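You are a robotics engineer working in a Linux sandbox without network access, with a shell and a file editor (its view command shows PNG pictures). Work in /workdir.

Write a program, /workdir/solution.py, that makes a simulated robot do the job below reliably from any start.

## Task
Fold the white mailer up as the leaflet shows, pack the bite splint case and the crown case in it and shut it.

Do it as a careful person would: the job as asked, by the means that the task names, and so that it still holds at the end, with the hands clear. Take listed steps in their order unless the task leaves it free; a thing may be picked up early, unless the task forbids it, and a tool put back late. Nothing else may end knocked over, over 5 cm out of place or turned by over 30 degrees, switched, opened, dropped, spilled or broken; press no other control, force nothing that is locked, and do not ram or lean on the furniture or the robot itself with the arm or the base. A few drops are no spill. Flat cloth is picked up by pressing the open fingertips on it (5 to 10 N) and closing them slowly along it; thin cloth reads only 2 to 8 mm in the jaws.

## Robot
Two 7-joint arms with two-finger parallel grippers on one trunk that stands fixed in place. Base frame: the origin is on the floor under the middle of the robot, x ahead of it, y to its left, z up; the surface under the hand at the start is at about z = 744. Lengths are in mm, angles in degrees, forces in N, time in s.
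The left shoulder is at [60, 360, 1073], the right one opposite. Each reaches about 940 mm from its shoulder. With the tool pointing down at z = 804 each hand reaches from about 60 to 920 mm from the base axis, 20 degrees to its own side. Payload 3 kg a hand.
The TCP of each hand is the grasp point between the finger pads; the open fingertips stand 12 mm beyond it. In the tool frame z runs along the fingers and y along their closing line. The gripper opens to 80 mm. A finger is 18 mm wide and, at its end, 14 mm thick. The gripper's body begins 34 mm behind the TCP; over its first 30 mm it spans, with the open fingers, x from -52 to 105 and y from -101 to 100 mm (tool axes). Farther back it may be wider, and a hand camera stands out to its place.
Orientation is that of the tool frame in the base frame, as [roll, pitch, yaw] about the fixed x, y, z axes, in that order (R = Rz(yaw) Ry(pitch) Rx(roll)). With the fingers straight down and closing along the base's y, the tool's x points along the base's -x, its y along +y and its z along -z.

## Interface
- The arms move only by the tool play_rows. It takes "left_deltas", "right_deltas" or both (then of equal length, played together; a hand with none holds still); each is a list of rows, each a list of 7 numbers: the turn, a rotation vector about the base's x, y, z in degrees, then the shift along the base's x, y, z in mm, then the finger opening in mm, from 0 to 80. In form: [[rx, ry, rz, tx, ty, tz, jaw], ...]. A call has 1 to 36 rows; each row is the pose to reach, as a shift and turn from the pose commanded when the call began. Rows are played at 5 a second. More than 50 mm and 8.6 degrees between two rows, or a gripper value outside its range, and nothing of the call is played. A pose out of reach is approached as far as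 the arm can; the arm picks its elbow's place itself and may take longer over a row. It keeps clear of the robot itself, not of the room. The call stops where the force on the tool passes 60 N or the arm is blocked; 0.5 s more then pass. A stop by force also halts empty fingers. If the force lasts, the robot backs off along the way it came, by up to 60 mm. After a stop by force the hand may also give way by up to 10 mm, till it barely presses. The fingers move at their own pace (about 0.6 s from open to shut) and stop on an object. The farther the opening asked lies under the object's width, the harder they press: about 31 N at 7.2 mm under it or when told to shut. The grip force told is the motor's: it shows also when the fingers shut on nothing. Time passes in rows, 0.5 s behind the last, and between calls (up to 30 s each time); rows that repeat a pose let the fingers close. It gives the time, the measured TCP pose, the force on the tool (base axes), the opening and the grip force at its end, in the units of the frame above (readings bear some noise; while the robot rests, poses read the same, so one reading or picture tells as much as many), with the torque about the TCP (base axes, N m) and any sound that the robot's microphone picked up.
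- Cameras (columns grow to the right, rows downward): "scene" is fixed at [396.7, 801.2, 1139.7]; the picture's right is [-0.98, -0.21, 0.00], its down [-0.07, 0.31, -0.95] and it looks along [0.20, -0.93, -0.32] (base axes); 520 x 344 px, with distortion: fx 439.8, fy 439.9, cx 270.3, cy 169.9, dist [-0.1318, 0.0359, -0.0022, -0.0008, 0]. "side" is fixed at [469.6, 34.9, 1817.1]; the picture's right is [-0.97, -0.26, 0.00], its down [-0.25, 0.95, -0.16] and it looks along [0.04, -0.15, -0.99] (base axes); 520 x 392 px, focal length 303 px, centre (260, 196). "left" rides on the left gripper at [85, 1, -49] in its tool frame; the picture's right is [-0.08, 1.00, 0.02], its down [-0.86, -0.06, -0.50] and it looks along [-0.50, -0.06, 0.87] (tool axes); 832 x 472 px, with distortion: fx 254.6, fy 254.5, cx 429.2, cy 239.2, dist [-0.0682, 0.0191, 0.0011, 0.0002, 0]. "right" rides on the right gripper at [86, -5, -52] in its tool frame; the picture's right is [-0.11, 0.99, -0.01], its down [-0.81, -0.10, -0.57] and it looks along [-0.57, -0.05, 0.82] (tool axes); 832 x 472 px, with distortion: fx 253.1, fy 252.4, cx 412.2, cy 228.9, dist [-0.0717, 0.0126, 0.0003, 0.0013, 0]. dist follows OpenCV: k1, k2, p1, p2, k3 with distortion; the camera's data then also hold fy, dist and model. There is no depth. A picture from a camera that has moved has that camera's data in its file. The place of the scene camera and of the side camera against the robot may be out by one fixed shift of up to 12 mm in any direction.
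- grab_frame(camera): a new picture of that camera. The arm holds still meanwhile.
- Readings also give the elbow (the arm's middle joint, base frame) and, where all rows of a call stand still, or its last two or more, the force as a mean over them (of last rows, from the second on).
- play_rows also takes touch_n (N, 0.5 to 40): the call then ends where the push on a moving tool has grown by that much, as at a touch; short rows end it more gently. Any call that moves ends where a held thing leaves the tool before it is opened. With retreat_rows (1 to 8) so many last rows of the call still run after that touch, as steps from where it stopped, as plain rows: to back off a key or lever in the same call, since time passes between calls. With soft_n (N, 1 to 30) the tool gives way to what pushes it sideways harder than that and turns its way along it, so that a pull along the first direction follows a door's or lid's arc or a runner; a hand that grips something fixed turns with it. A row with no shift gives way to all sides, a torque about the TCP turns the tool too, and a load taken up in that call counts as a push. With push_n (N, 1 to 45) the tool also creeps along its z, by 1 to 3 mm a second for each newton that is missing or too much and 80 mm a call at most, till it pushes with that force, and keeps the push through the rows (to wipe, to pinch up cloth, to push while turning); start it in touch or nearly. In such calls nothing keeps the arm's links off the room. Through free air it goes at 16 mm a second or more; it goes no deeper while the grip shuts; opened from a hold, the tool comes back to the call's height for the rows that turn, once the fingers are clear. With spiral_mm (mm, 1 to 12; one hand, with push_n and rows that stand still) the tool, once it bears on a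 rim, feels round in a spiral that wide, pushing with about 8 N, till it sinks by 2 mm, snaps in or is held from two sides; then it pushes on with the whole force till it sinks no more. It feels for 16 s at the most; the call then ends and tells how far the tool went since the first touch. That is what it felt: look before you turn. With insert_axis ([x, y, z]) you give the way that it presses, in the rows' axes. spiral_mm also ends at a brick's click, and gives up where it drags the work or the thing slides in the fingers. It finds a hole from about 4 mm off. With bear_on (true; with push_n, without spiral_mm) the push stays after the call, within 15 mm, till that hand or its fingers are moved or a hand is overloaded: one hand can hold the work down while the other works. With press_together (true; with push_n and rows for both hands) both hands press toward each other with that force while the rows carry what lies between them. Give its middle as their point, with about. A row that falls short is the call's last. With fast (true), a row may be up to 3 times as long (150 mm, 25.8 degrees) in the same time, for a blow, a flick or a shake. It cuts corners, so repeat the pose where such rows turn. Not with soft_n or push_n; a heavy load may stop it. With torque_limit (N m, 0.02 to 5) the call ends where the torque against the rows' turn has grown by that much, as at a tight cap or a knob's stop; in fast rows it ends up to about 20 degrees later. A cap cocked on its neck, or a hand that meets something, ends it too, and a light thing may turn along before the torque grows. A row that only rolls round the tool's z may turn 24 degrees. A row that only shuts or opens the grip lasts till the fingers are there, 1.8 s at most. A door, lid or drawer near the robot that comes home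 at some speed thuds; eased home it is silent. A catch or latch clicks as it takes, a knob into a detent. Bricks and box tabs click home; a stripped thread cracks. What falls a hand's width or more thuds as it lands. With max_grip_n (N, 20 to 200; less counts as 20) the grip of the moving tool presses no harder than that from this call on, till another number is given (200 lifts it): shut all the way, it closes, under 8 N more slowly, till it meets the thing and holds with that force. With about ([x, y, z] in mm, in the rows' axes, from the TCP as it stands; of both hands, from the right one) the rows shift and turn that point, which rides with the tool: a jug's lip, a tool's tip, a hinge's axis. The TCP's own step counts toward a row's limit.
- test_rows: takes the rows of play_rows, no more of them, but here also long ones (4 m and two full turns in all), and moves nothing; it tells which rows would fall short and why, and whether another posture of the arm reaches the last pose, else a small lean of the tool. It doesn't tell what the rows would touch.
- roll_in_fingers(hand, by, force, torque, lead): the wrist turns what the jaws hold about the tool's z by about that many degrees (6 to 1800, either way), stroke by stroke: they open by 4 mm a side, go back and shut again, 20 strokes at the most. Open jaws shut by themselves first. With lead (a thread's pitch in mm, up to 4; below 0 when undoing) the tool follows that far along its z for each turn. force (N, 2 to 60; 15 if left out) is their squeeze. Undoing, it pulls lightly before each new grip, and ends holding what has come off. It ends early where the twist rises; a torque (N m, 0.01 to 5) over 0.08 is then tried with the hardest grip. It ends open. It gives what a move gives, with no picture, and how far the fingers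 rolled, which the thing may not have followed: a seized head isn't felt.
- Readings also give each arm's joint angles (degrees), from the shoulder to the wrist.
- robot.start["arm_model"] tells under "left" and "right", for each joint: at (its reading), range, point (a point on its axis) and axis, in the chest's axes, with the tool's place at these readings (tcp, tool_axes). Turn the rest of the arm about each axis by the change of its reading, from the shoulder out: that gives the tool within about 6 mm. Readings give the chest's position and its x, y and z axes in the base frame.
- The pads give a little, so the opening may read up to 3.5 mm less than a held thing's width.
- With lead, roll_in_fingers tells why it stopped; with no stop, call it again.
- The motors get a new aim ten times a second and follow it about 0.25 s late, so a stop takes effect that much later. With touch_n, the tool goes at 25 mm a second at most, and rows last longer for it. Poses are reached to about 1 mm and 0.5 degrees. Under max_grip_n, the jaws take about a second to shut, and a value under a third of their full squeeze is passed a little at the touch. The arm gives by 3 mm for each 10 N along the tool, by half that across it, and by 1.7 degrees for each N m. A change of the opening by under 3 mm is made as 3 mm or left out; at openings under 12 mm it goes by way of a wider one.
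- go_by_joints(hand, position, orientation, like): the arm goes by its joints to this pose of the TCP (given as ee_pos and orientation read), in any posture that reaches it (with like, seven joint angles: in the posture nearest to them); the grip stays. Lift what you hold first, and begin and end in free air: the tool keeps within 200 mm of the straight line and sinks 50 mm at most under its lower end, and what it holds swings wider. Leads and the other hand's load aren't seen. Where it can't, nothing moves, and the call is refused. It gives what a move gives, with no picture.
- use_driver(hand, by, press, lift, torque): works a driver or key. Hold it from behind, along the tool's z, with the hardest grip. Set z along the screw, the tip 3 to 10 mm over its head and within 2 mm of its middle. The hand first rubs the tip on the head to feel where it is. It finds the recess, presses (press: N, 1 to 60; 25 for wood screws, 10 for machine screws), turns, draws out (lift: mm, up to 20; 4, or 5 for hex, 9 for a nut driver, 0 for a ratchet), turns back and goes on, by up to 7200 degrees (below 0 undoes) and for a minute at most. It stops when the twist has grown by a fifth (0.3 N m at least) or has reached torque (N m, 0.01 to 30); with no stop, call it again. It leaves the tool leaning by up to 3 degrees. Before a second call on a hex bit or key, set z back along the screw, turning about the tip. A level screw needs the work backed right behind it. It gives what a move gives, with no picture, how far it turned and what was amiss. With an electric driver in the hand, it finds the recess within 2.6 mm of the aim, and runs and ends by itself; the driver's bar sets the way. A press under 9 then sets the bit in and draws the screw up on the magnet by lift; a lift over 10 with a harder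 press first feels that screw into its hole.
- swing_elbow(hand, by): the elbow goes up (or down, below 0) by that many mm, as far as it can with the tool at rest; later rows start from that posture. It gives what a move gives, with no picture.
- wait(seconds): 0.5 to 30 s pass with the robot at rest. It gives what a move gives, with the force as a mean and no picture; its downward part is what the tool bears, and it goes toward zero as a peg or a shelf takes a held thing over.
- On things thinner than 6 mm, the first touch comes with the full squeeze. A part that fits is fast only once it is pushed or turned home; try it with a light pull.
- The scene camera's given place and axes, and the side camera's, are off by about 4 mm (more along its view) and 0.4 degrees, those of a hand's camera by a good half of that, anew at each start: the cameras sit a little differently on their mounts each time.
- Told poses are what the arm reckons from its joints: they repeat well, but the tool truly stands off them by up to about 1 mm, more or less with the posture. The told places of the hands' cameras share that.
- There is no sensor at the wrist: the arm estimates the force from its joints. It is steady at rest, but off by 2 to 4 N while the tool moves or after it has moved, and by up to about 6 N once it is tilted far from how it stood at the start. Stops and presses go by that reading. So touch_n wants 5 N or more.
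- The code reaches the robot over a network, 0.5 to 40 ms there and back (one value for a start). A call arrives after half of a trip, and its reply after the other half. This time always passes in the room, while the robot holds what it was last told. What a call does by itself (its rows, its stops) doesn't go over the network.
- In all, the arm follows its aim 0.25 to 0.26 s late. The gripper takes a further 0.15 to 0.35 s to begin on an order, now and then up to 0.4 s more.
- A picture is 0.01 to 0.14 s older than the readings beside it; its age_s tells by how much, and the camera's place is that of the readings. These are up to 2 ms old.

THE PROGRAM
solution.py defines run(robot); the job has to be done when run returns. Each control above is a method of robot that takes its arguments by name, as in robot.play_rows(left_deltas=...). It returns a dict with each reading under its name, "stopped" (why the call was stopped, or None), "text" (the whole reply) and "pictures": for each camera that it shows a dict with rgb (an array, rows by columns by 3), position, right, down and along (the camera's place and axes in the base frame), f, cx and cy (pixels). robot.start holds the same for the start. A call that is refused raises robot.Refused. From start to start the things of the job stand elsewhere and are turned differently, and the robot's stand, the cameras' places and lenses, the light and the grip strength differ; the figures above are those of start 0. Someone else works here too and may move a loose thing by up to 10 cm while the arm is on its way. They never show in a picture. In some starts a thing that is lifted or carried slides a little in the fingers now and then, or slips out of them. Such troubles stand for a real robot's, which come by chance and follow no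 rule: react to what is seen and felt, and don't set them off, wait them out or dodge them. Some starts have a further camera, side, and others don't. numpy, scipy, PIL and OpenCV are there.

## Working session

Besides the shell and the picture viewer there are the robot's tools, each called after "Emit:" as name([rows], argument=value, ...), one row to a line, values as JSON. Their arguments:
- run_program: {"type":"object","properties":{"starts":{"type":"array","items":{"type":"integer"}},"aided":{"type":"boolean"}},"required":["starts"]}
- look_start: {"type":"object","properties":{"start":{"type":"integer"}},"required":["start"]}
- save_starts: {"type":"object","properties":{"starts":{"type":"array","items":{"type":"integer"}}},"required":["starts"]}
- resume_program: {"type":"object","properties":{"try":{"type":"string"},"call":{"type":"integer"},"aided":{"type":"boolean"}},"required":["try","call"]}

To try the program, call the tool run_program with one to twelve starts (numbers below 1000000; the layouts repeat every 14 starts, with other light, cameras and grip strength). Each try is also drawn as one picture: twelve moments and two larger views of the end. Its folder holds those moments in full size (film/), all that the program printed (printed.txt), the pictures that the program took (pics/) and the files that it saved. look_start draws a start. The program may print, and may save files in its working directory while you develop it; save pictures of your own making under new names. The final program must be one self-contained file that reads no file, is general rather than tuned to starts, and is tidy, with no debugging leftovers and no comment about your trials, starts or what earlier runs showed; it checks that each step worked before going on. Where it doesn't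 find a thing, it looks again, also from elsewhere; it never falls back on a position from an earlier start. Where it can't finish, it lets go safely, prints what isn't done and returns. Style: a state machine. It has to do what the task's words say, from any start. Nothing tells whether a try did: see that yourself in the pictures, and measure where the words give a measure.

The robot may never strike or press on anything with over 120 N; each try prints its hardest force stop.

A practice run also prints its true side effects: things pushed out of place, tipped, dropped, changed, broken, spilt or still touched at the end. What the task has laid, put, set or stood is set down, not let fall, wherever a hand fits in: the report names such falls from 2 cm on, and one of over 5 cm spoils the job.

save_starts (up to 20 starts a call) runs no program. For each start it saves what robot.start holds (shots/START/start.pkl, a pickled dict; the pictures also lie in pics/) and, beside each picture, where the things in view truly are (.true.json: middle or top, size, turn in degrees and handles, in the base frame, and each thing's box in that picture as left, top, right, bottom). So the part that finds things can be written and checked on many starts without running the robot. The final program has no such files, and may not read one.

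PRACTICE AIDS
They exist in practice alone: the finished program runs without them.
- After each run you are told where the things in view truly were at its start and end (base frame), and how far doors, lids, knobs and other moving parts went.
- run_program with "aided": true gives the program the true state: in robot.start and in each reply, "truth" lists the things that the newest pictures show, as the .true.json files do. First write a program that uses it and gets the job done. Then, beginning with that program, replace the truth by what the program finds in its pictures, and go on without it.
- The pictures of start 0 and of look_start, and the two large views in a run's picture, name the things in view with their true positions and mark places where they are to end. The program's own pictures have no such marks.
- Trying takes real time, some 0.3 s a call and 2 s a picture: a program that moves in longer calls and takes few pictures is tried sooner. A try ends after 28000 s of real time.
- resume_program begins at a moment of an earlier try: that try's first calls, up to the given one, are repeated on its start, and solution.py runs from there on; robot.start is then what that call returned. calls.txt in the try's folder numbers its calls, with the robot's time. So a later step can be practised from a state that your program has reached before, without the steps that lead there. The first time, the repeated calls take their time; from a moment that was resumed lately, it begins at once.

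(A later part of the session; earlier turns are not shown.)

```bash
cd /workdir && ./ts 295 375 081_start63 | cut -c1-220
```

```text
295 overviews:751 |l -223.4,18.8,373.0 F -0,2,-1 w0.0 |r 236.6,11.6,372.8 F -0,0,2 w68.3 |  @0.5,0.1,-0.2 y0.1
298 overviews:751 |l -226.0,-160.7,372.9 F -0,1,-0 w0.0 |r 233.6,-168.5,373.3 F 0,-4,2 w68.3 |  @0.5,0.1,-0.2 y0.1
case crown err 2.8,0.3 y4 0.3,-3.6
301 stand_aside:1331 |l -270.3,-19.1,219.4 F -0,2,1 w0.0 |  @0.5,0.1,-0.2 y0.1
302 put_in:1268 |r 269.8,-0.2,250.1 F -1,1,3 w68.3 |  @0.5,0.1,-0.2 y0.1
303 pick:839 |r 293.2,1.8,178.9 F -1,1,1 w80.0 |  @0.5,0.1,-0.2 y0.1
case bite  err 0.4,0.9 y-1 0.1,1.6
305 pick:839 |r 299.6,0.0,103.3 F -1,0,0 w80.0 |  @0.5,0.1,-0.2 y0.1
case bite  err -0.3,1.0 y0 -1.6,0.6
307 pick:839 |r 299.6,-0.4,43.6 F 1,-1,-0 w80.0 |  @0.5,0.1,-0.2 y0.1
case bite  err -1.3,1.0 y-0 -2.8,-1.0
309 pick:848 |r 299.3,-1.9,30.9 F 1,-0,-0 w80.0 |  @0.5,0.1,-0.2 y0.1
310 pick:849 |r 299.2,-1.7,8.9 F 0,-0,1 w80.0 |  @0.5,0.1,-0.2 y0.1
311 pick:851 |r 299.2,-1.7,8.9 F 0,-0,1 w50.4 |  @0.5,0.1,-0.2 y0.1
312 pick:855 |r 299.5,-1.9,37.0 F -0,1,0 w50.4 |  @0.5,0.1,-0.2 y0.1
NOTE 313 put_in:1271 stopped in row 14 (right hand): the held thing left the tool
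313 put_in:1271 |r 24.1,-3.4,53.6 F 1,0,1 w0.0 |  @2.5,0.1,-0.2 y0.1
pack: the case has slipped out of the fingers
314 withdraw:810 |l -270.4,-19.1,219.8 F 0,2,0 w0.0 |  @2.5,0.1,-0.2 y0.1
315 withdraw:813 |l -270.3,-18.8,232.2 F -0,2,-0 w0.0 |  @2.5,0.1,-0.2 y0.1
316 withdraw:814 |l -270.5,-18.1,322.5 F -0,2,0 w0.0 |  @2.5,0.1,-0.2 y0.1
317 withdraw:815 |l -270.4,-18.8,272.8 F 0,2,1 w0.0 |  @2.5,0.1,-0.2 y0.1
318 withdraw:810 |r 24.2,-3.4,53.6 F 0,-0,0 w0.0 |  @2.5,0.1,-0.2 y0.1
319 withdraw:813 |r 24.0,-3.7,65.4 F -1,-0,0 w0.0 |  @2.5,0.1,-0.2 y0.1
320 withdraw:814 |r 23.8,-3.5,155.2 F 1,1,-0 w0.0 |  @2.5,0.1,-0.2 y0.1
321 withdraw:815 |r 24.2,-3.8,274.0 F -1,-1,0 w0.0 |  @2.5,0.1,-0.2 y0.1
== pack call 321 t736
look 324 moved 2.3,0.4 0.2 L 1700 @0.2,-0.3,-0.2 y-0.1 
case bite  err 10.8,-20.4 y0 6.4,0.6
case crown err 0.2,0.7 y-3 -3.5,-7.8
325 slide:1229 |r 88.7,8.0,70.4 F 1,0,4 w0.0 |  @-87.0,-10.6,-0.2 y0.9
326 slide:1230 |r 88.6,8.0,9.6 F 1,-0,-1 w0.0 |  @-87.0,-10.6,-0.2 y0.9
327 slide:1233 |r 88.6,8.2,129.7 F -1,2,-0 w0.0 |  @-87.0,-10.6,-0.2 y0.9
328 stand_aside:1331 |r 269.8,-20.3,220.3 F 0,1,-0 w0.0 |  @-87.0,-10.6,-0.2 y0.9
== pack call 328 t750
look 331 moved -88.1,-10.6 1.3 L 1765 @1.1,-0.1,-0.2 y-0.5 
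case bite  None
case crown err -0.2,0.5 y2 -3.6,-6.3
332 overviews:751 |l -136.3,33.4,373.1 F -0,2,1 w0.0 |r 323.1,12.8,373.0 F 0,1,0 w0.0 |  @1.1,-0.1,-0.2 y-0.5
335 overviews:751 |l -143.9,-146.1,373.6 F -1,2,0 w0.0 |r 315.7,-166.8,372.4 F -0,1,2 w0.0 |  @1.1,-0.1,-0.2 y-0.5
case bite  None
338 overviews:751 |l -306.1,40.9,373.3 F -0,3,0 w0.0 |r 493.4,5.9,372.4 F -1,0,-0 w0.0 |  @1.1,-0.1,-0.2 y-0.5
341 overviews:751 |l -314.0,-139.3,373.3 F -0,3,-0 w0.0 |r 484.6,-174.6,372.5 F 0,-0,0 w0.0 |  @1.1,-0.1,-0.2 y-0.5
case bite  err 1.5,-18.7 y-1 3.1,-0.5
NOTE 344 slide:1229 stopped in row 16 (right hand): the force on the tool passed its limit at 60 N
344 slide:1229 |r 84.8,0.5,116.4 F -1,-0,1 w0.0 |  @1.1,0.9,-0.2 y-0.5
NOTE 345 slide:1229 stopped in row 2 (right hand): the force on the tool passed its limit at 69 N
345 slide:1229 |r 91.8,17.9,107.5 F -3,1,-1 w0.0 |  @-3.0,-0.9,1.8 y-0.5 TILT1
346 slide:1229 |r 86.1,-1.0,69.7 F -0,-0,2 w0.0 |  @-69.5,-36.0,-0.2 y10.5
347 slide:1230 |r 85.4,-0.4,10.2 F -0,-1,3 w0.0 |  @-69.5,-36.0,-0.2 y10.5
348 slide:1233 |r 85.9,-1.0,129.5 F 0,-1,2 w0.0 |  @-69.5,-36.0,-0.2 y10.5
349 stand_aside:1331 |r 269.7,-20.5,219.5 F -0,-0,2 w0.0 |  @-69.5,-36.0,-0.2 y10.5
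350 stand_aside:1332 |r 269.6,-20.3,220.0 F 0,1,0 w0.0 |  @-69.5,-36.0,-0.2 y10.5
351 stand_aside:1332 |  @-69.5,-36.0,-0.2 y10.5
== pack call 351 t783
look 354 moved -69.9,-37.4 10.6 L 1665 @0.6,1.2,-0.2 y-0.1 
case bite  err 7.6,-15.1 y-2 5.0,-6.9
case crown err 0.6,0.3 y-0 0.4,-0.4
NOTE 355 slide:1229 stopped in row 9 (right hand): the force on the tool passed its limit at 94 N
355 slide:1229 |r 86.5,18.3,102.7 F 1,0,6 w0.0 | lid=36 Rw=4 Rt=94 Ri=86 @-1.8,-0.3,27.8 y4.9 TILT23
356 slide:1229 |r 87.0,15.3,97.3 F 7,-6,56 w0.0 | B=84 lid=47 Rw=7 @-3.3,2.2,29.8 y4.9 TILT24
NOTE 357 slide:1230 stopped in row 2 (right hand): the force on the tool passed its limit at 67 N
357 slide:1230 |r 86.1,17.0,98.7 F -1,-1,10 w0.0 | B=88 lid=42 Rw=5 @-4.0,3.4,29.8 y4.9 TILT24
NOTE 358 slide:1230 stopped in row 1 (right hand): the force on the tool changed by as much as was asked
358 slide:1230 |r 86.8,18.1,101.3 F -0,0,6 w0.0 | lid=37 Rw=4 @-4.0,3.4,28.8 y4.9 TILT22
359 slide:1231 |r 87.2,18.3,99.7 F 1,-0,8 w0.0 | lid=41 Rw=4 @-3.8,4.3,31.8 y3.9 TILT25
360 slide:1232 |r 192.5,16.0,96.5 F -1,0,2 w0.0 | lid=20 @9.3,-10.0,-0.2 y15.9
361 slide:1232 |r 252.4,16.3,96.2 F -1,-0,0 w0.0 | lid=20 @9.3,-10.0,-0.2 y15.9
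362 slide:1233 |r 252.6,15.9,216.8 F 1,-1,0 w0.0 | lid=20 @9.3,-10.0,-0.2 y15.9
363 stand_aside:1331 |r 269.8,-21.4,218.2 F 0,2,1 w0.0 | lid=20 @9.3,-10.0,-0.2 y15.9
== pack call 363 t811
look 368 moved 9.9,-10.4 15.2 L 1125 @-0.5,0.5,-0.2 y0.7 lid=20
case bite  err 13.6,-15.7 y3 3.3,2.5
case crown err -0.1,0.5 y-1 0.4,-1.2
369 slide:1229 |r 82.0,25.4,75.9 F 1,-2,13 w0.0 | lid=89 Rw=-24 Lt=93 Rt=96 Ri=85 @-1.7,76.2,0.8 y-1.3 TILT1
NOTE 370 slide:1230 stopped in row 3 (right hand): the force on the tool changed by as much as was asked
370 slide:1230 |r 83.2,25.9,77.3 F 0,-0,5 w0.0 | lid=89 Rw=-25 Lt=93 Rt=95 Ri=85 @1.0,77.0,-0.2 y-1.3
371 slide:1231 |r 82.7,25.0,76.5 F 1,-2,10 w0.0 | lid=89 Rw=-25 Lt=93 Rt=95 Ri=85 @0.5,76.1,-0.2 y-1.3
372 slide:1232 |r 188.3,22.9,71.9 F -2,-0,0 w0.0 | lid=50 Lw=-12 Rw=-11 Rt=95 Ri=85 @-21.3,111.7,80.8 y-32.3 TILT68
373 slide:1232 |r 250.2,22.9,72.5 F -2,1,1 w0.0 | lid=50 Rw=-11 Lt=92 Li=88 Rt=95 Ri=85 @-21.3,111.7,80.8 y-32.3 TILT68
374 slide:1233 |r 250.3,22.9,192.5 F -0,1,1 w0.0 | lid=50 Lw=-12 Rw=-11 Lt=92 Li=88 Rt=95 @-21.3,111.7,80.8 y-32.3 TILT68
375 stand_aside:1331 |r 268.7,-22.6,218.1 F -1,1,1 w0.0 | lid=50 Lw=-12 Rw=-11 Lt=92 Li=88 Rt=95 @-21.3,111.7,80.8 y-32.3 TILT68
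== pack call 375 t836
```

```bash
cd /workdir && cat p/f_job.py
```

```text
# ---------------------------------------------------------------- the job

SETTING_TIME = 8  # a crease held this long keeps about 60 % of its bend
SPRUNG = 53  # so a wall that was stood up springs back to this angle
LIFT = (0, 1, 2, 3, 4, 6, 8, 10, 12, 15, 18, 21, 25, 30, 35, 40, 45, 50)  # angles of a lift by the edge
WING_ROOM = 61  # cases that end here leave a gap for the lid's wings
LID = ("lid", "wing", "tuck flap")
EARS = [(hand, end) for end in ("front", "back") for hand in HANDS]
SIDE_FLAP = ("outer wall", "wall top", "inner wall")
FLAP_SHAPES = {"flat": (0, 0, 0), "lifted": (0, 0, 24), "curled": (15, 15, 55), "sprung": (52, 40, 72),
               "rolled": (90, 90, 90)}
LID_SHAPES = {"shut": (90, 90), "ajar": (78, 100)} | {f"open at {lid}": (lid, 50) for lid in (0, 20, 32, 43, 54, 65)}
UPRIGHT = dict.fromkeys(["front wall", "back wall"] + [f"{hand} {end} ear" for hand, end in EARS], 90)


def on_tuck_flap(lid, bend, along, outside=0.0):
    """y and z of a point on the tuck flap, with the lid raised by lid degrees and the flap bent by bend."""
    (c, s), (flap_c, flap_s) = cos_sin(lid), cos_sin(lid - bend)
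    return 57.5 - 109.8 * c - along * flap_c + outside * flap_s, 64.3 + 109.8 * s + along * flap_s + outside * flap_c


class Job:
    """Each state does one step, checks it and returns the next state.

    A state that meets trouble is entered again once the hands are clear; it looks first, and
    goes on from what it sees.
    """

    MOST_TROUBLES, MOST_VISITS = 5, 15

    def __init__(self, robot):
        self.arms = Arms(robot)
        self.corrections = {hand: np.zeros(7) for hand in HANDS}
        self.mailer = self.table = self.lead = None
        self.cases, self.colour_levels, self.visits = {}, {}, Counter()

    def run(self):
        way_back = {self.arrange: self.survey, self.calibrate: self.survey,
                    self.roll_first_side: self.raise_back_wall, self.shut: self.inspect}
        state, troubles = self.survey, Counter()
        while state:
            step = state.__name__.replace("_", " ")
            if troubles[state] == self.MOST_TROUBLES or self.visits[state] == self.MOST_VISITS:
                print(f"Not done: the step '{step}' and all that follows it. The mailer is not packed and shut.")
                return
            self.visits[state] += 1
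            try:
                state = state()
            except Trouble as trouble:
                print(f"{step}: {trouble}")
                self.withdraw()
                troubles[state] += 1
                state = way_back.get(state, state)
        print("Done: the mailer is folded, holds both cases and is shut.")

    # ------------------------------------------------------------ looking

    def view(self, hand):
        picture = self.arms.call("grab_frame", camera=hand)["pictures"][hand]
        return View(picture, hand, self.arms.pose(hand), self.corrections, self.colour_levels)

    def overviews(self, spread=230):
        """Pictures of the whole table from high up."""
        views = []
        for x in (580, 400):
            frame = Mailer([x, 0, TABLE_ABOUT], WORK_YAW)
            self.arms.move_together({hand: [poser(frame, hand)(spread, 0, 360), STAY, STAY] for hand in HANDS})
            views += [self.view(hand) for hand in HANDS]
        return views

    def go_home(self, hands=HANDS):
        """Hands clear of the mailer, with their cameras on it."""
        self.arms.move_together({hand: [poser(self.mailer, hand)(140, -90, 260, spin=60), STAY, STAY] for hand in hands})
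        for hand in hands:
            self.arms.raise_elbow(hand)

    def look(self, hands=HANDS, doubtful=()):
        """Find the mailer anew; the panels whose names end in a doubtful word don't count."""
        self.go_home(hands)
        views = [self.view(hand) for hand in hands]
        panels = [name for name in PANELS if not name.endswith(doubtful)]
        fits = [refine(self.mailer, views, panels)]
        for span, swing, band, enough in ((16, 4, 4, 500), (130, 40, 8, 200)):
            shifts = np.arange(-span, span + 1, band)
            guess = search(self.mailer, views, panels, grid(shifts, shifts, 0), range(-swing, swing + 1, band // 2), band)
            fits.append(refine(guess, views, panels))
            mailer, agreeing = max(fits, key=lambda fit: fit[1])
            if agreeing > enough * len(hands):
                self.mailer = mailer
                return views
        raise Trouble("the mailer is not where it was")

    def measure(self, views, panel, low, high):
        self.mailer = self.mailer.bent(panel, crease_angle(self.mailer, views, panel, range(low, high + 1, 2)))
        return self.mailer.angles[panel]

    def likeliest(self, views, panels, shapes):
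        """Which of the shapes the pictures show; each gives the bends of these panels."""
        origin, yaw, angles = self.mailer.origin, self.mailer.yaw, self.mailer.angles
        mailers = {shape: Mailer(origin, yaw, angles | dict(zip(panels, bends))) for shape, bends in shapes.items()}
        best = min(mailers, key=lambda shape: sum(view.misfit(mailers[shape], self.table) for view in views))
        self.mailer = mailers[best]
        return best

    def search_cases(self, names, views):
        """Find the cases in these pictures, or else in new ones from other places."""
        for spread in (230, 400, 150, None):
            found = {name: find_case(name, views, self.table) for name in names}
            self.cases.update({name: case for name, case in found.items() if case})
            names = [name for name in names if not found[name]]
            if not names:
                return
            views = self.overviews(spread) if spread else []
        raise Trouble(f"the {names[0]} is not to be seen")

    def withdraw(self, hands=HANDS):
        """Set down what is carried, let go of the rest and lift the hands clear."""
        arms = self.arms
        for hand in hands:
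            try:
                if arms.carrying == hand and arms.width(hand) > 15:
                    arms.carrying = None
                    arms.shift(hand, (self.table.height - arms.tip(hand)[2]) * Z, step=4, touch_n=6)
                arms.carrying = None if arms.carrying == hand else arms.carrying
                if arms.tip(hand)[2] < TABLE_ABOUT + 240:
                    arms.ease_off(hand, 0)
                    if arms.width(hand) > 1:
                        arms.jaws(hand, arms.width(hand) + 12)
                    arms.shift(hand, 12 * Z, step=4)
                    arms.shift(hand, -90 * arms.told[hand].axes[:, 2], step=8)
                    arms.shift(hand, (TABLE_ABOUT + 260 - arms.tip(hand)[2]) * Z, step=20)
            except Trouble as trouble:
                print(f"while lifting the {hand} hand clear: {trouble}")

    # ------------------------------------------------------------ handling the cases

    def grip_on(self, case, hand):
        """The pose that takes a case by its long sides; far away the wrist leans toward the shoulder."""
        outward = bearing(case.place - SHOULDERS[hand])
        askew = wrap(case.yaw - outward, 90 if case.length < 1.2 * case.width else 180)
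        ahead, across = cos_sin(askew)
        needed = max(0, stretch(hand, case.place) - REACH) / 2.9
        lean = np.clip(needed * across, -8, 8)
        tilt = min(21, (needed - lean * across) / max(ahead, 0.3))
        height = 9 + 0.4 * abs(lean)
        return poser(Mailer(case.place, outward + askew - 90), "right")(0, 0, height, 80, lean=-lean, tilt=-tilt)

    def pick(self, name, hand):
        """Take the case and lift it just clear of the other things. Gives the pose it was taken in."""
        arms = self.arms
        heights = [170, 95, 35]
        for _ in range(9):
            expected, height = self.cases[name], heights.pop(0)
            grip = self.grip_on(expected, hand)
            arms.move(hand, grip._replace(place=grip.place + height * Z), STAY, STAY, step=min(40, height / 3))
            case = self.cases[name] = find_case(name, [self.view(hand)], self.table) or expected
            if case is expected or np.linalg.norm(case.place - expected.place) > 15:
                heights = [130, 35]
            if not heights:
                break
        else:
            raise Trouble(f"the {name} is no longer where it was")
        grip = self.grip_on(case, hand)
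        arms.move(hand, grip._replace(place=grip.place + 22 * Z), step=8)
        if arms.move(hand, grip, step=4, touch_n=8) and arms.pose(hand)[0][2] > grip.place[2] + 5:
            raise Trouble(f"the fingers came down on the {name}")
        arms.jaws(hand, 0, max_grip_n=200)
        if abs(arms.width(hand) - case.width) > 12:
            raise Trouble(f"the jaws missed the {name}")
        arms.carrying = hand
        arms.shift(hand, 28 * Z, step=10)
        return grip

    def release(self, hand, gap):
        if self.arms.width(hand) < 30:
            raise Trouble("the case has slipped out of the fingers")
        self.arms.carrying = None
        self.arms.jaws(hand, self.arms.width(hand) + gap)

    def park(self, name, place):
        arms, hand = self.arms, nearer_hand(self.cases[name].place)
        arms.shift(OTHER[hand], 200 * SIDE[hand] * Y)
        grip = self.pick(name, hand)
        target = grip.place + place - self.cases[name].place
        arms.move(hand, Waypoint(target + 28 * Z), step=20)
        arms.move(hand, Waypoint(target), step=3, touch_n=6)
        self.release(hand, 16)
        arms.shift(hand, 170 * Z)

    # ------------------------------------------------------------ moving the flat blank

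    def drag(self, poses):
        """Move the blank along the poses between two fingertips, as far as the arms get in one stroke."""
        arms = self.arms
        notch, count = best_stroke(poses)
        if count < 2:
            raise Trouble("the mailer is out of the hands' reach")
        twist = WORK_YAW - (poses[0].yaw + poses[count - 1].yaw) / 2
        spins = {hand: 90 * round((twist + 45 * SIDE[hand]) / 90) for hand in HANDS}

        def in_notch(hand, pose, gap, z):
            fingertip = np.abs(turn(Z, spins[hand]) @ [14, 9, 0])
            x, y, _ = SIDE[hand] * (notch + np.sign(notch) * (fingertip + gap))
            z += np.interp(self.table.margin(pose.to_base([x, y, 0])), [25, 45], [0.8, 0])  # clear of the table's edge
            return poser(pose, "right")(x, y, z + self.table.height - pose.origin[2], 0, spin=spins[hand])

        def both(stations, **options):
            return arms.move_together({hand: [in_notch(hand, *s) for s in stations] for hand in HANDS}, **options)

        start, end = poses[0], poses[count - 1]
        both([(start, 18, 160)] * 3)
        seen, agreeing = refine(start, [self.view(hand) for hand in HANDS], PANELS)
        if agreeing < 200 or np.linalg.norm(seen.origin - start.origin) > 10:
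            raise Trouble("the mailer is no longer where it was")
        both([(start, 18, 26)], step=20)
        feeler = not both([(start, 18, 9)], step=4, touch_n=8) and both([(start, 18, -10)], step=1.5, touch_n=6)
        if not feeler:
            raise Trouble("the fingertips did not find the table")
        self.table.height = arms.tip(feeler)[2]
        both([(start, 18, 0.9), (start, 0.5, 0.9)], step=5)
        both([(pose, 0.5, 0.9) for pose in poses[:count]])
        both([(end, 6, 0.9), (end, 8, 30)], step=5)
        both([(end, 8, 200)])

    # ------------------------------------------------------------ states

    def survey(self):
        """Find the blank, the table and the cases."""
        views = self.overviews(230 if self.table else 230 + 80 * (self.visits[self.survey] - 1))
        self.mailer = find_blank(views)
        table, self.table = self.table, self.table or Table(views, self.mailer)
        self.mailer.origin[2] = self.table.height
        self.search_cases(CASES, views)
        if not table:
            self.table.note_obstacles(self.cases.values())
        return self.arrange

    def arrange(self):
        """Make one move toward a layout in which the blank faces the robot with room all round."""
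        plan = plan_layout(self.mailer, self.cases, self.table)
        if plan.parking:
            self.park(*next(iter(plan.parking.items())))
        elif not arrived(plan.poses):
            self.drag(plan.poses)
        else:
            return self.calibrate
        return self.survey

    def calibrate(self):
        """Feel the table's height, and find how the cameras sit by seeing the blank from three sides."""
        arms, heights, views = self.arms, [], []
        self.go_home()
        for hand in HANDS:
            at = poser(self.mailer, hand)
            arms.move(hand, at(130, 0, 60, 0, spin=60))
            arms.move(hand, at(130, 0, 14), step=12)
            if not arms.move(hand, at(130, 0, -10), step=1.5, touch_n=6):
                raise Trouble("the fingertips did not find the table")
            heights.append(arms.tip(hand)[2] - CARD)
            arms.ease_off(hand)
            self.go_home([hand])
        self.table.height = self.mailer.origin[2] = np.mean(heights)
        for x, y, z, spin in ((140, -90, 260, 60), (130, 110, 220, 150), (150, -40, 200, -25)):
            arms.move_together({hand: [poser(self.mailer, hand)(x, y, z, spin=spin), STAY, STAY] for hand in HANDS})
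            views += [self.view(hand) for hand in HANDS]
        self.mailer, agreeing = refine(self.mailer, views, PANELS, lenses=True)
        if agreeing < 2500:
            raise Trouble("the mailer is no longer where it was")
        self.lead = nearer_hand(self.mailer.origin)
        return self.crease_ears

    def crease_ears(self):
        """Give all four ears a lasting bend, so that they turn in with their walls."""
        for _ in range(3):
            views = self.look(doubtful=("ear",))
            slack = [(hand, end) for hand, end in EARS if self.measure(views, f"{hand} {end} ear", 0, 110) < 75]
            if not slack:
                return self.raise_front_wall
            for k, (hand, end) in enumerate(slack):
                if k:
                    self.look(doubtful=("ear",))
                self.crease_ear(hand, end)
        raise Trouble("an ear does not stay up")

    def crease_ear(self, hand, end):
        arms, helper, y = self.arms, OTHER[hand], 84 if end == "back" else -84
        at, helper_at = poser(self.mailer, hand), poser(self.mailer, helper)

        def underside(angle, along):
            c, s = cos_sin(angle)
            return 85 + along * c + 1.5 * s, y, 1.5 + along * s - 1.5 * c

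        def on_wall(z, x=45):
            return helper_at(x, 1.05 * y, z, 24, spin=90, lean=18, point=(9, 0, 12))

        def at_edge(angle, along, lean=0, up=0.0):
            return at(*np.add(underside(angle, along), up * Z), 0, lean=lean, point=(0, 14, 12))

        def behind(angle, along, up_finger=0, lean=20):
            return at(*underside(angle, along), 0, spin=90, lean=lean, point=(-9, 0, 12 - up_finger))
< truncated lines 301-457 >
....move(hand, *[at_edge(angle, 55.5) for angle in LIFT])
        arms.wait(5)
        arms.move(hand, at_edge(50, 68), at_edge(30, 72), at_edge(30, 80, up=25), step=5)

    def roll_over(self, hand, shape):
        """The inner finger raises the flap and tucks its end down inside; the outer one keeps the wall up."""
        arms, at = self.arms, poser(self.mailer, hand)

        def finger_back(x, z, lean, jaw=0):
            return at(x, -4, z, jaw, lean=lean, point=(0, 14 + jaw / 2, 12))

        def raising(angle, jaw=0):
            c, s = cos_sin(angle)
            return finger_back(88.3 + 92 * c, 1.5 + 92 * s, np.interp(angle, [32, 60], [30, 25]), jaw)

        def astride(x, z, lean, outer_x):
            jaw = (outer_x - x) / cos_sin(lean)[0]
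            return at(x, -4, z, jaw, lean=lean, point=(0, jaw / 2, 12))

        def tucking(angle, along, lean, outer_x=90.5):
            c, s = cos_sin(angle)
            return astride(82 + along * c + 1.5 * s, 67 + along * s - 1.5 * c, lean, outer_x)

        if shape == "sprung":
            arms.move(hand, astride(88, 140, 32, 150))
            arms.move(hand, astride(88, 80, 32, 150), astride(50, 79, 30, 112), step=4)
        else:
            arms.move(hand, finger_back(230, 100, 20), finger_back(228, 50, 20))
            arms.move(hand, finger_back(225, 14, 20), step=8)
            arms.move(hand, finger_back(211, 15, 20), finger_back(203, 28, 25), finger_back(191, 38, 30),
                      finger_back(180, 42, 30), raising(32), raising(45), raising(60, 30),
                      *[raising(angle, 60) for angle in range(70, 111, 10)], astride(52, 80, 25, 110), step=4, swing=3)
        for stage in ([astride(36, 82, 25, 100), tucking(172, 50, 25, 92)],
                      [tucking(185, 49, 24), tucking(200, 47, 22), tucking(215, 45, 18)],
                      [tucking(230, 43, 12), tucking(240, 42, 8), tucking(250, 41, 4)],
                      [tucking(258, 40.5, 0), tucking(265, 40, 0)]):
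            arms.move(hand, *stage, step=3, swing=2, max_grip_n=200)
            if np.linalg.norm(arms.force(hand)) > 35:
                raise Trouble(f"the {hand} inner wall is caught on something")

    def press_tabs_home(self, hand):
        """The palm presses on the wall's top. A squeeze brings the tabs over their slots; on its release they snap in."""
        arms, at, clicks = self.arms, poser(self.mailer, hand), self.arms.clicks
        for _ in range(2):
            arms.move(hand, at(86, -4, 26, 0), *[STAY] * 20, step=9)
            if arms.width(hand) < 7:
                raise Trouble("the wall is not between the jaws")
            arms.jaws(hand, 15)
            arms.jaws(hand, 11.2)
            stages = [(11.2, 10), (11.2, 30), (11.2, 36)]
            for light, firm in ((16, 30), (12, 34), (20, 38), (14, 42), (8, 43)):
                stages += [(None, light), (0, light), (0, firm), (15, firm)]
            for jaw, force in stages:
                if arms.clicks == clicks:
                    arms.move(hand, Waypoint(jaw=jaw), *[STAY] * 11, push_n=force)
            arms.ease_off(hand, 0)
            if arms.clicks > clicks:
                break
        arms.jaws(hand, 50)
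        if arms.clicks > clicks:
            arms.push(hand, 35, rows=15)
        arms.ease_off(hand)
        arms.move(hand, at(90, -4, 90, 70), at(130, -4, 125), step=6)

    def locate(self, name):
        """The hand on the case's side of the mailer, and the case's x and y as that hand's waypoints have them."""
        x, y, _ = self.mailer.from_base(self.cases[name].place)
        return "right" if x > 0 else "left", abs(x), y

    def packed(self, name):
        _, x, y = self.locate(name)
        return x < 75 and abs(y) < 50

    def outer_edge(self, name):
        """How far from the box's middle the case ends."""
        case = self.cases[name]
        return self.locate(name)[1] + np.abs(cos_sin(case.yaw - self.mailer.yaw)) @ [case.length, case.width] / 2

    def look_inside(self, names):
        self.stand_aside(OTHER[self.lead])
        self.arms.move(self.lead, poser(self.mailer, self.lead)(0, -10, 130, 80), STAY, STAY)
        views = [self.view(self.lead)]
        self.cases.update({name: find_case(name, views, self.table, CARD) or self.cases[name] for name in names})
        self.stand_aside(self.lead)

    def slide(self, hand, over_case, outward):
        """Slide a case sideways under the closed fingertips."""
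        arms = self.arms
        arms.move(hand, over_case._replace(place=over_case.place + 90 * Z), over_case)
        if arms.shift(hand, -60 * Z, step=3, touch_n=6):
            arms.shift(hand, -3 * Z)
            arms.shift(hand, self.mailer.axes @ X * SIDE[hand] * outward, step=3)
        arms.shift(hand, 120 * Z, step=15)
        self.stand_aside(hand)

    def slide_inside(self, name):
        """Slide a packed case to where it leaves room for its neighbour and for the lid's wing."""
        (hand, x, y), outward = self.locate(name), WING_ROOM - self.outer_edge(name)
        self.hold_rim(OTHER[hand])
        self.slide(hand, poser(self.mailer, hand)(max(x - 4, 34), min(y, 10), 70, 0, lean=-6), outward + 2 * np.sign(outward))
        self.let_rim_go(OTHER[hand])

    def pack(self):
        """Make one move toward having the cases side by side in the box, with room for the lid's wings."""
        self.search_cases(CASES, self.look())
        inside = [name for name in CASES if self.packed(name)]
        waiting = [name for name in CASES if name not in inside]
        if inside and self.visits[self.pack] < 10:
            self.look_inside(inside)
            name = max(inside, key=self.outer_edge)
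            if self.outer_edge(name) > WING_ROOM + 7 or waiting and self.outer_edge(name) < WING_ROOM - 5:
                self.slide_inside(name)
                return self.pack
        if not waiting:
            return self.crease_wings
        hand, x, y = self.locate(waiting[0])
        if x < 215 and abs(y) < 180:  # too near the box for the open hand
            self.slide(hand, poser(self.mailer, hand)(x, y, 70, 0, spin=90, lean=25), 250 - x)
        else:
            self.put_in(waiting[0], *inside)
        return self.pack

    def put_in(self, name, neighbour=None):
        arms, (hand, x, y) = self.arms, self.locate(name)
        at = poser(self.mailer, hand)
        side = -1 if neighbour and self.locate(neighbour)[0] == hand else 1
        self.stand_aside(OTHER[hand])
        arms.move(hand, at(270, 0, 250, spin=45))
        self.pick(name, hand)
        slot = side * (50 - arms.width(hand) / 2)
        arms.move(hand, Waypoint(np.append(at(max(x, 265), y, 0).place[:2], arms.told[hand].place[2])),
                  at(265, -4, 36), at(200, -4, 36), at(150, -4, 88), at(slot, -4, 86), at(slot, -4, 47))
        arms.move(hand, at(slot, -4, 26 if neighbour else 21), step=5, touch_n=7)  # a finger stays above the neighbour
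        if self.mailer.from_base(arms.tip(hand))[2] > 31:
            raise Trouble(f"the {name} does not go down into the box")
        self.release(hand, 4)
        arms.move(hand, at(slot, -4, 90), step=8)
        arms.move(hand, at(150, -20, 150))

    def hold_side_wall(self, hand):
        arms, at = self.arms, poser(self.mailer, hand)
        arms.move(hand, at(130, -70, 110, 30, tilt=-15), at(85, -51, 85, tilt=-15))
        arms.move(hand, at(85, -36, 36, tilt=-15), step=10)
        arms.jaws(hand, 0, max_grip_n=200)
        if not 5 < arms.width(hand) < 14:
            raise Trouble(f"the jaws missed the {hand} wall")
        arms.bear_on(hand, 15)

    def let_side_wall_go(self, hand):
        arms = self.arms
        arms.ease_off(hand, 0)
        arms.jaws(hand, 24)
        arms.shift(hand, -55 * arms.told[hand].axes[:, 2], step=12)
        arms.move(hand, poser(self.mailer, hand)(180, -80, 130))

    def crease_wings(self):
        """Crease the first wing that is still flat."""
        views = self.look(doubtful=("wing",))
        flat = [hand for hand in HANDS if self.measure(views, f"{hand} wing", 0, 96) < 45]
        if not flat:
            self.mailer.angles.update({f"{hand} wing": 93 for hand in HANDS})
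            return self.crease_tuck_flap
        self.stand_aside(flat[0])
        self.hold_side_wall(OTHER[flat[0]])
        self.crease_wing(flat[0])
        self.let_side_wall_go(OTHER[flat[0]])
        return self.crease_wings

    def crease_wing(self, hand):
        """From the side, push the wing forward with the back of a finger, then squeeze it toward the lid."""
        arms, at = self.arms, poser(self.mailer, hand)

        def behind(angle, along, jaw, face, away=0):
            c, s = cos_sin(angle)
            return at(77 + along * c + 1.5 * s + away, 59 - along * s + 1.5 * c, 122 + away / 3, jaw,
                      spin=90, lean=72, point=(9, jaw / 2 + face, 12))

        arms.move(hand, behind(-30, 45, 0, 14, away=90))
        arms.move(hand, behind(-30, 45, 0, 14), step=15)
        arms.move(hand, *[behind(angle, 40, 0, 14) for angle in (0, 15, 30, 45)],
                  behind(55, 42, 20, 14), behind(65, 44, 40, 14), behind(75, 45, 60, 14), behind(88, 46, 60, 14),
                  behind(95, 32, 60, 0), behind(110, 31, 48, 0), behind(125, 31, 32, 0),
                  behind(140, 30, 21, 0), behind(157, 30, 14.7, 0), step=3, max_grip_n=200)
        arms.wait(SETTING_TIME)
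        arms.move(hand, behind(125, 31, 45, 0), behind(95, 34, 60, 0), step=4)
        arms.move(hand, behind(95, 34, 60, 0, away=110), step=15)
        self.stand_aside(hand)
        self.mailer = self.mailer.bent(f"{hand} wing", 93)

    def stand_aside(self, hand):
        self.arms.move(hand, poser(self.mailer, hand)(270, -20, 220, spin=45))
        self.arms.raise_elbow(hand)

    def crease_tuck_flap(self):
        """Pinch the flap from the side and bend it forward. A lid that has sprung half open is first set upright."""
        arms, hand, helper = self.arms, "left", "right"
        self.look(doubtful=("tuck flap",))
        at = poser(self.mailer, hand)
        lid, flap = 92 - self.mailer.angles.get("lid", 0), self.mailer.angles.get("tuck flap", 0)

        def on_flap(raised, bend, jaw, away=0):
            return at(54 + away, *on_tuck_flap(raised, bend, 34), jaw,
                      spin=90, lean=75, tilt=max(raised, 65) - bend - 90)

        self.stand_aside(hand)
        self.hold_rim(helper)
        arms.move(hand, on_flap(92, flap, 60, away=100), on_flap(lid, flap, 60, away=100))
        arms.move(hand, on_flap(lid, flap, 60), step=15)
        if lid < 85:
            arms.jaws(hand, 16)
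            arms.move(hand, *[on_flap(raised, flap, 16) for raised in np.linspace(lid, 114, 16)], swing=3)
            arms.wait(SETTING_TIME)
            arms.move(hand, on_flap(103, flap, 16), on_flap(92, flap, 16), swing=3)
            self.mailer = self.mailer.bent("lid", 0)
        arms.jaws(hand, 0, max_grip_n=20)
        arms.move(hand, *[on_flap(92, bend, 0) for bend in range(flap + 5, 86, 5)], swing=3)
        arms.wait(6)
        if not 1 < arms.width(hand) < 8:
            raise Trouble("the jaws missed the tuck flap")
        arms.move(hand, *[on_flap(92, bend, 0) for bend in range(80, 49, -5)])
        arms.jaws(hand, 16)
        arms.move(hand, on_flap(92, 50, 16, away=100), step=15)
        self.mailer = self.mailer.bent("tuck flap", 47)
        self.stand_aside(hand)
        self.let_rim_go(helper)
        return self.shut

    def hold_rim(self, hand):
        """Hold the box down from the side with both fingertips on a wall's top, where the lid gets past them."""
        at = poser(self.mailer, hand)

        def on_rim(z, away=0):
            return at(86.5 + away, 0, z, 70, spin=-90, lean=82, point=(-9, 0, 12))

        self.arms.move(hand, at(220, -40, 220, 70, spin=-45, lean=20), on_rim(110, away=50))
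        self.arms.move(hand, on_rim(76), step=12)
        self.arms.move(hand, on_rim(64), step=3)
        self.arms.bear_on(hand, 30, insert_axis=[0, 0, -1])

    def let_rim_go(self, hand):
        self.arms.ease_off(hand, 0)
        self.arms.shift(hand, 15 * Z, step=5)
        self.arms.move(hand, Waypoint(self.arms.told[hand].place + self.mailer.axes @ [60 * SIDE[hand], 0, 30]),
                       poser(self.mailer, hand)(220, -40, 220, spin=-45, lean=20))

    def shut(self):
        """A finger on the tuck flap and one on the lid bring it down and steer the flap in behind the front wall."""
        arms, hand, helper = self.arms, "left", "right"

        def on_flap(raised, bend, along=37, face=0, forward=0, down=0, jaw=None):
            y, z = on_tuck_flap(raised, bend, along, CARD / 2)
            jaw = jaw or np.interp(raised, [31, 40, 50], [54, 47, 44])
            return poser(self.mailer, hand)(-25, y - forward, z - down, jaw, spin=90, lean=15, tilt=-11,
                                            point=(9, jaw / 2 + face, 12))

        self.look(doubtful=("tuck flap",))
        self.hold_rim(helper)
        self.look([hand], doubtful=("tuck flap",))
        arms.move(hand, poser(self.mailer, hand)(150, 0, 260, 44, spin=90, lean=15, tilt=-11))
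        lid, flap = 91 - self.mailer.angles.get("lid", -1), self.mailer.angles["tuck flap"]
        if lid > 55:
            arms.move(hand, on_flap(lid, flap, 50, 14, down=-40))
            arms.move(hand, on_flap(lid, flap, 50, 14), on_flap(lid - 1, 65, 50, 14), on_flap(lid - 4, 85, 50, 14),
                      on_flap(min(lid - 4, 75), 88), on_flap(65, 90), on_flap(55, 94), step=3)
            for bend in (115, 123, 131):
                arms.move(hand, on_flap(46, bend - 10), on_flap(40, bend - 2), step=2)
                if not arms.move(hand, *[on_flap(raised, bend) for raised in (35, 31, 27, 23)], STAY, step=2, touch_n=15):
                    break
            else:
                raise Trouble("the tuck flap does not go in")
        else:
            arms.move(hand, on_flap(23, 110, forward=19, down=-50, jaw=75))
        arms.move(hand, on_flap(23, 110, forward=19, down=1, jaw=75), STAY,
                  on_flap(23, 110, forward=24, down=14, jaw=79), step=3)
        arms.push(hand, 15, rows=8)
        arms.wait(SETTING_TIME + 2)
        arms.ease_off(hand)
        arms.shift(hand, 60 * Z)
        self.let_rim_go(helper)
        self.go_home()
        self.mailer.angles.update({"lid": 90, "tuck flap": 90})
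        return self.inspect

    def inspect(self):
        """See that the lid stays shut by itself."""
        self.arms.wait(SETTING_TIME)
        self.look(doubtful=LID)
        self.arms.move_together({hand: [poser(self.mailer, hand)(150, -50, 190, spin=90, lean=25), STAY, STAY]
                                 for hand in HANDS})
        shape = self.likeliest([self.view(hand) for hand in HANDS], ["lid", "tuck flap"], LID_SHAPES)
        return {"shut": None, "ajar": self.shut}.get(shape, self.crease_tuck_flap)


def run(robot):
    Job(robot).run()
```

```bash
cd /workdir && ls; ls -d runs/*081* 2>/dev/null; find . -maxdepth 3 -type d -name "*081_start63*"; cat ts; cat mk
```

```text
L
__pycache__
add1.py
add2.py
addT.py
cam.py
cs.py
e1.py
e10.py
e2.py
e3.py
e4.py
e5.py
e6.py
e7.py
e8.py
e9.py
ed.py
geo.py
lg
lifts.py
looks.py
mk
mont.py
old
over.py
p
pics
runs
shots
solution.py
src
start0
t.py
t2.py
t_lid.py
tab.py
tab2.py
tabs.py
tq
tr
ts
v
vt.py
runs/081_start63
runs/081_start64
runs/081_start65
runs/081_start66
runs/081_start67
runs/081_start68
runs/081_start69
runs/081_start70
runs/081_start71
runs/081_start72
./runs/081_start63
#!/bin/bash
# short trace: no elbows, no go_home
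/workdir/tr "$@" | grep -v "go_home" | sed -E 's/ e[0-9-]+,[0-9]+ j[0-9-]+,[0-9-]+//g; s/^ +//; s/; the commanded.*//; s/ \(the readings.*//' | cut -c1-160
#!/usr/bin/env python3
"""mk [final] [stop=STATE] [resume=RUN:CALL]"""
import sys,glob,pickle,py_compile,os
os.chdir('/workdir'); a=dict(x.split('=') for x in sys.argv[1:] if '=' in x)
s=''.join(open(f).read() for f in sorted(glob.glob('p/[a-y]_*.py')))
if 'final' not in sys.argv:
    R=None
    if 'resume' in a:
        r,n=a['resume'].split(':'); R=pickle.load(open(glob.glob(f'runs/{r}*/s{int(n):03d}.pkl')[0],'rb'))
        if 'state' in a: R['state']=a['state']
    s+=open('p/z_dev.py').read()+f"\nSTOP={a.get('stop')!r}\nRESUME={R!r}\n"+(open(a['add']).read() if 'add' in a else '')
open('solution.py','w').write(s); py_compile.compile('solution.py',doraise=True)
```

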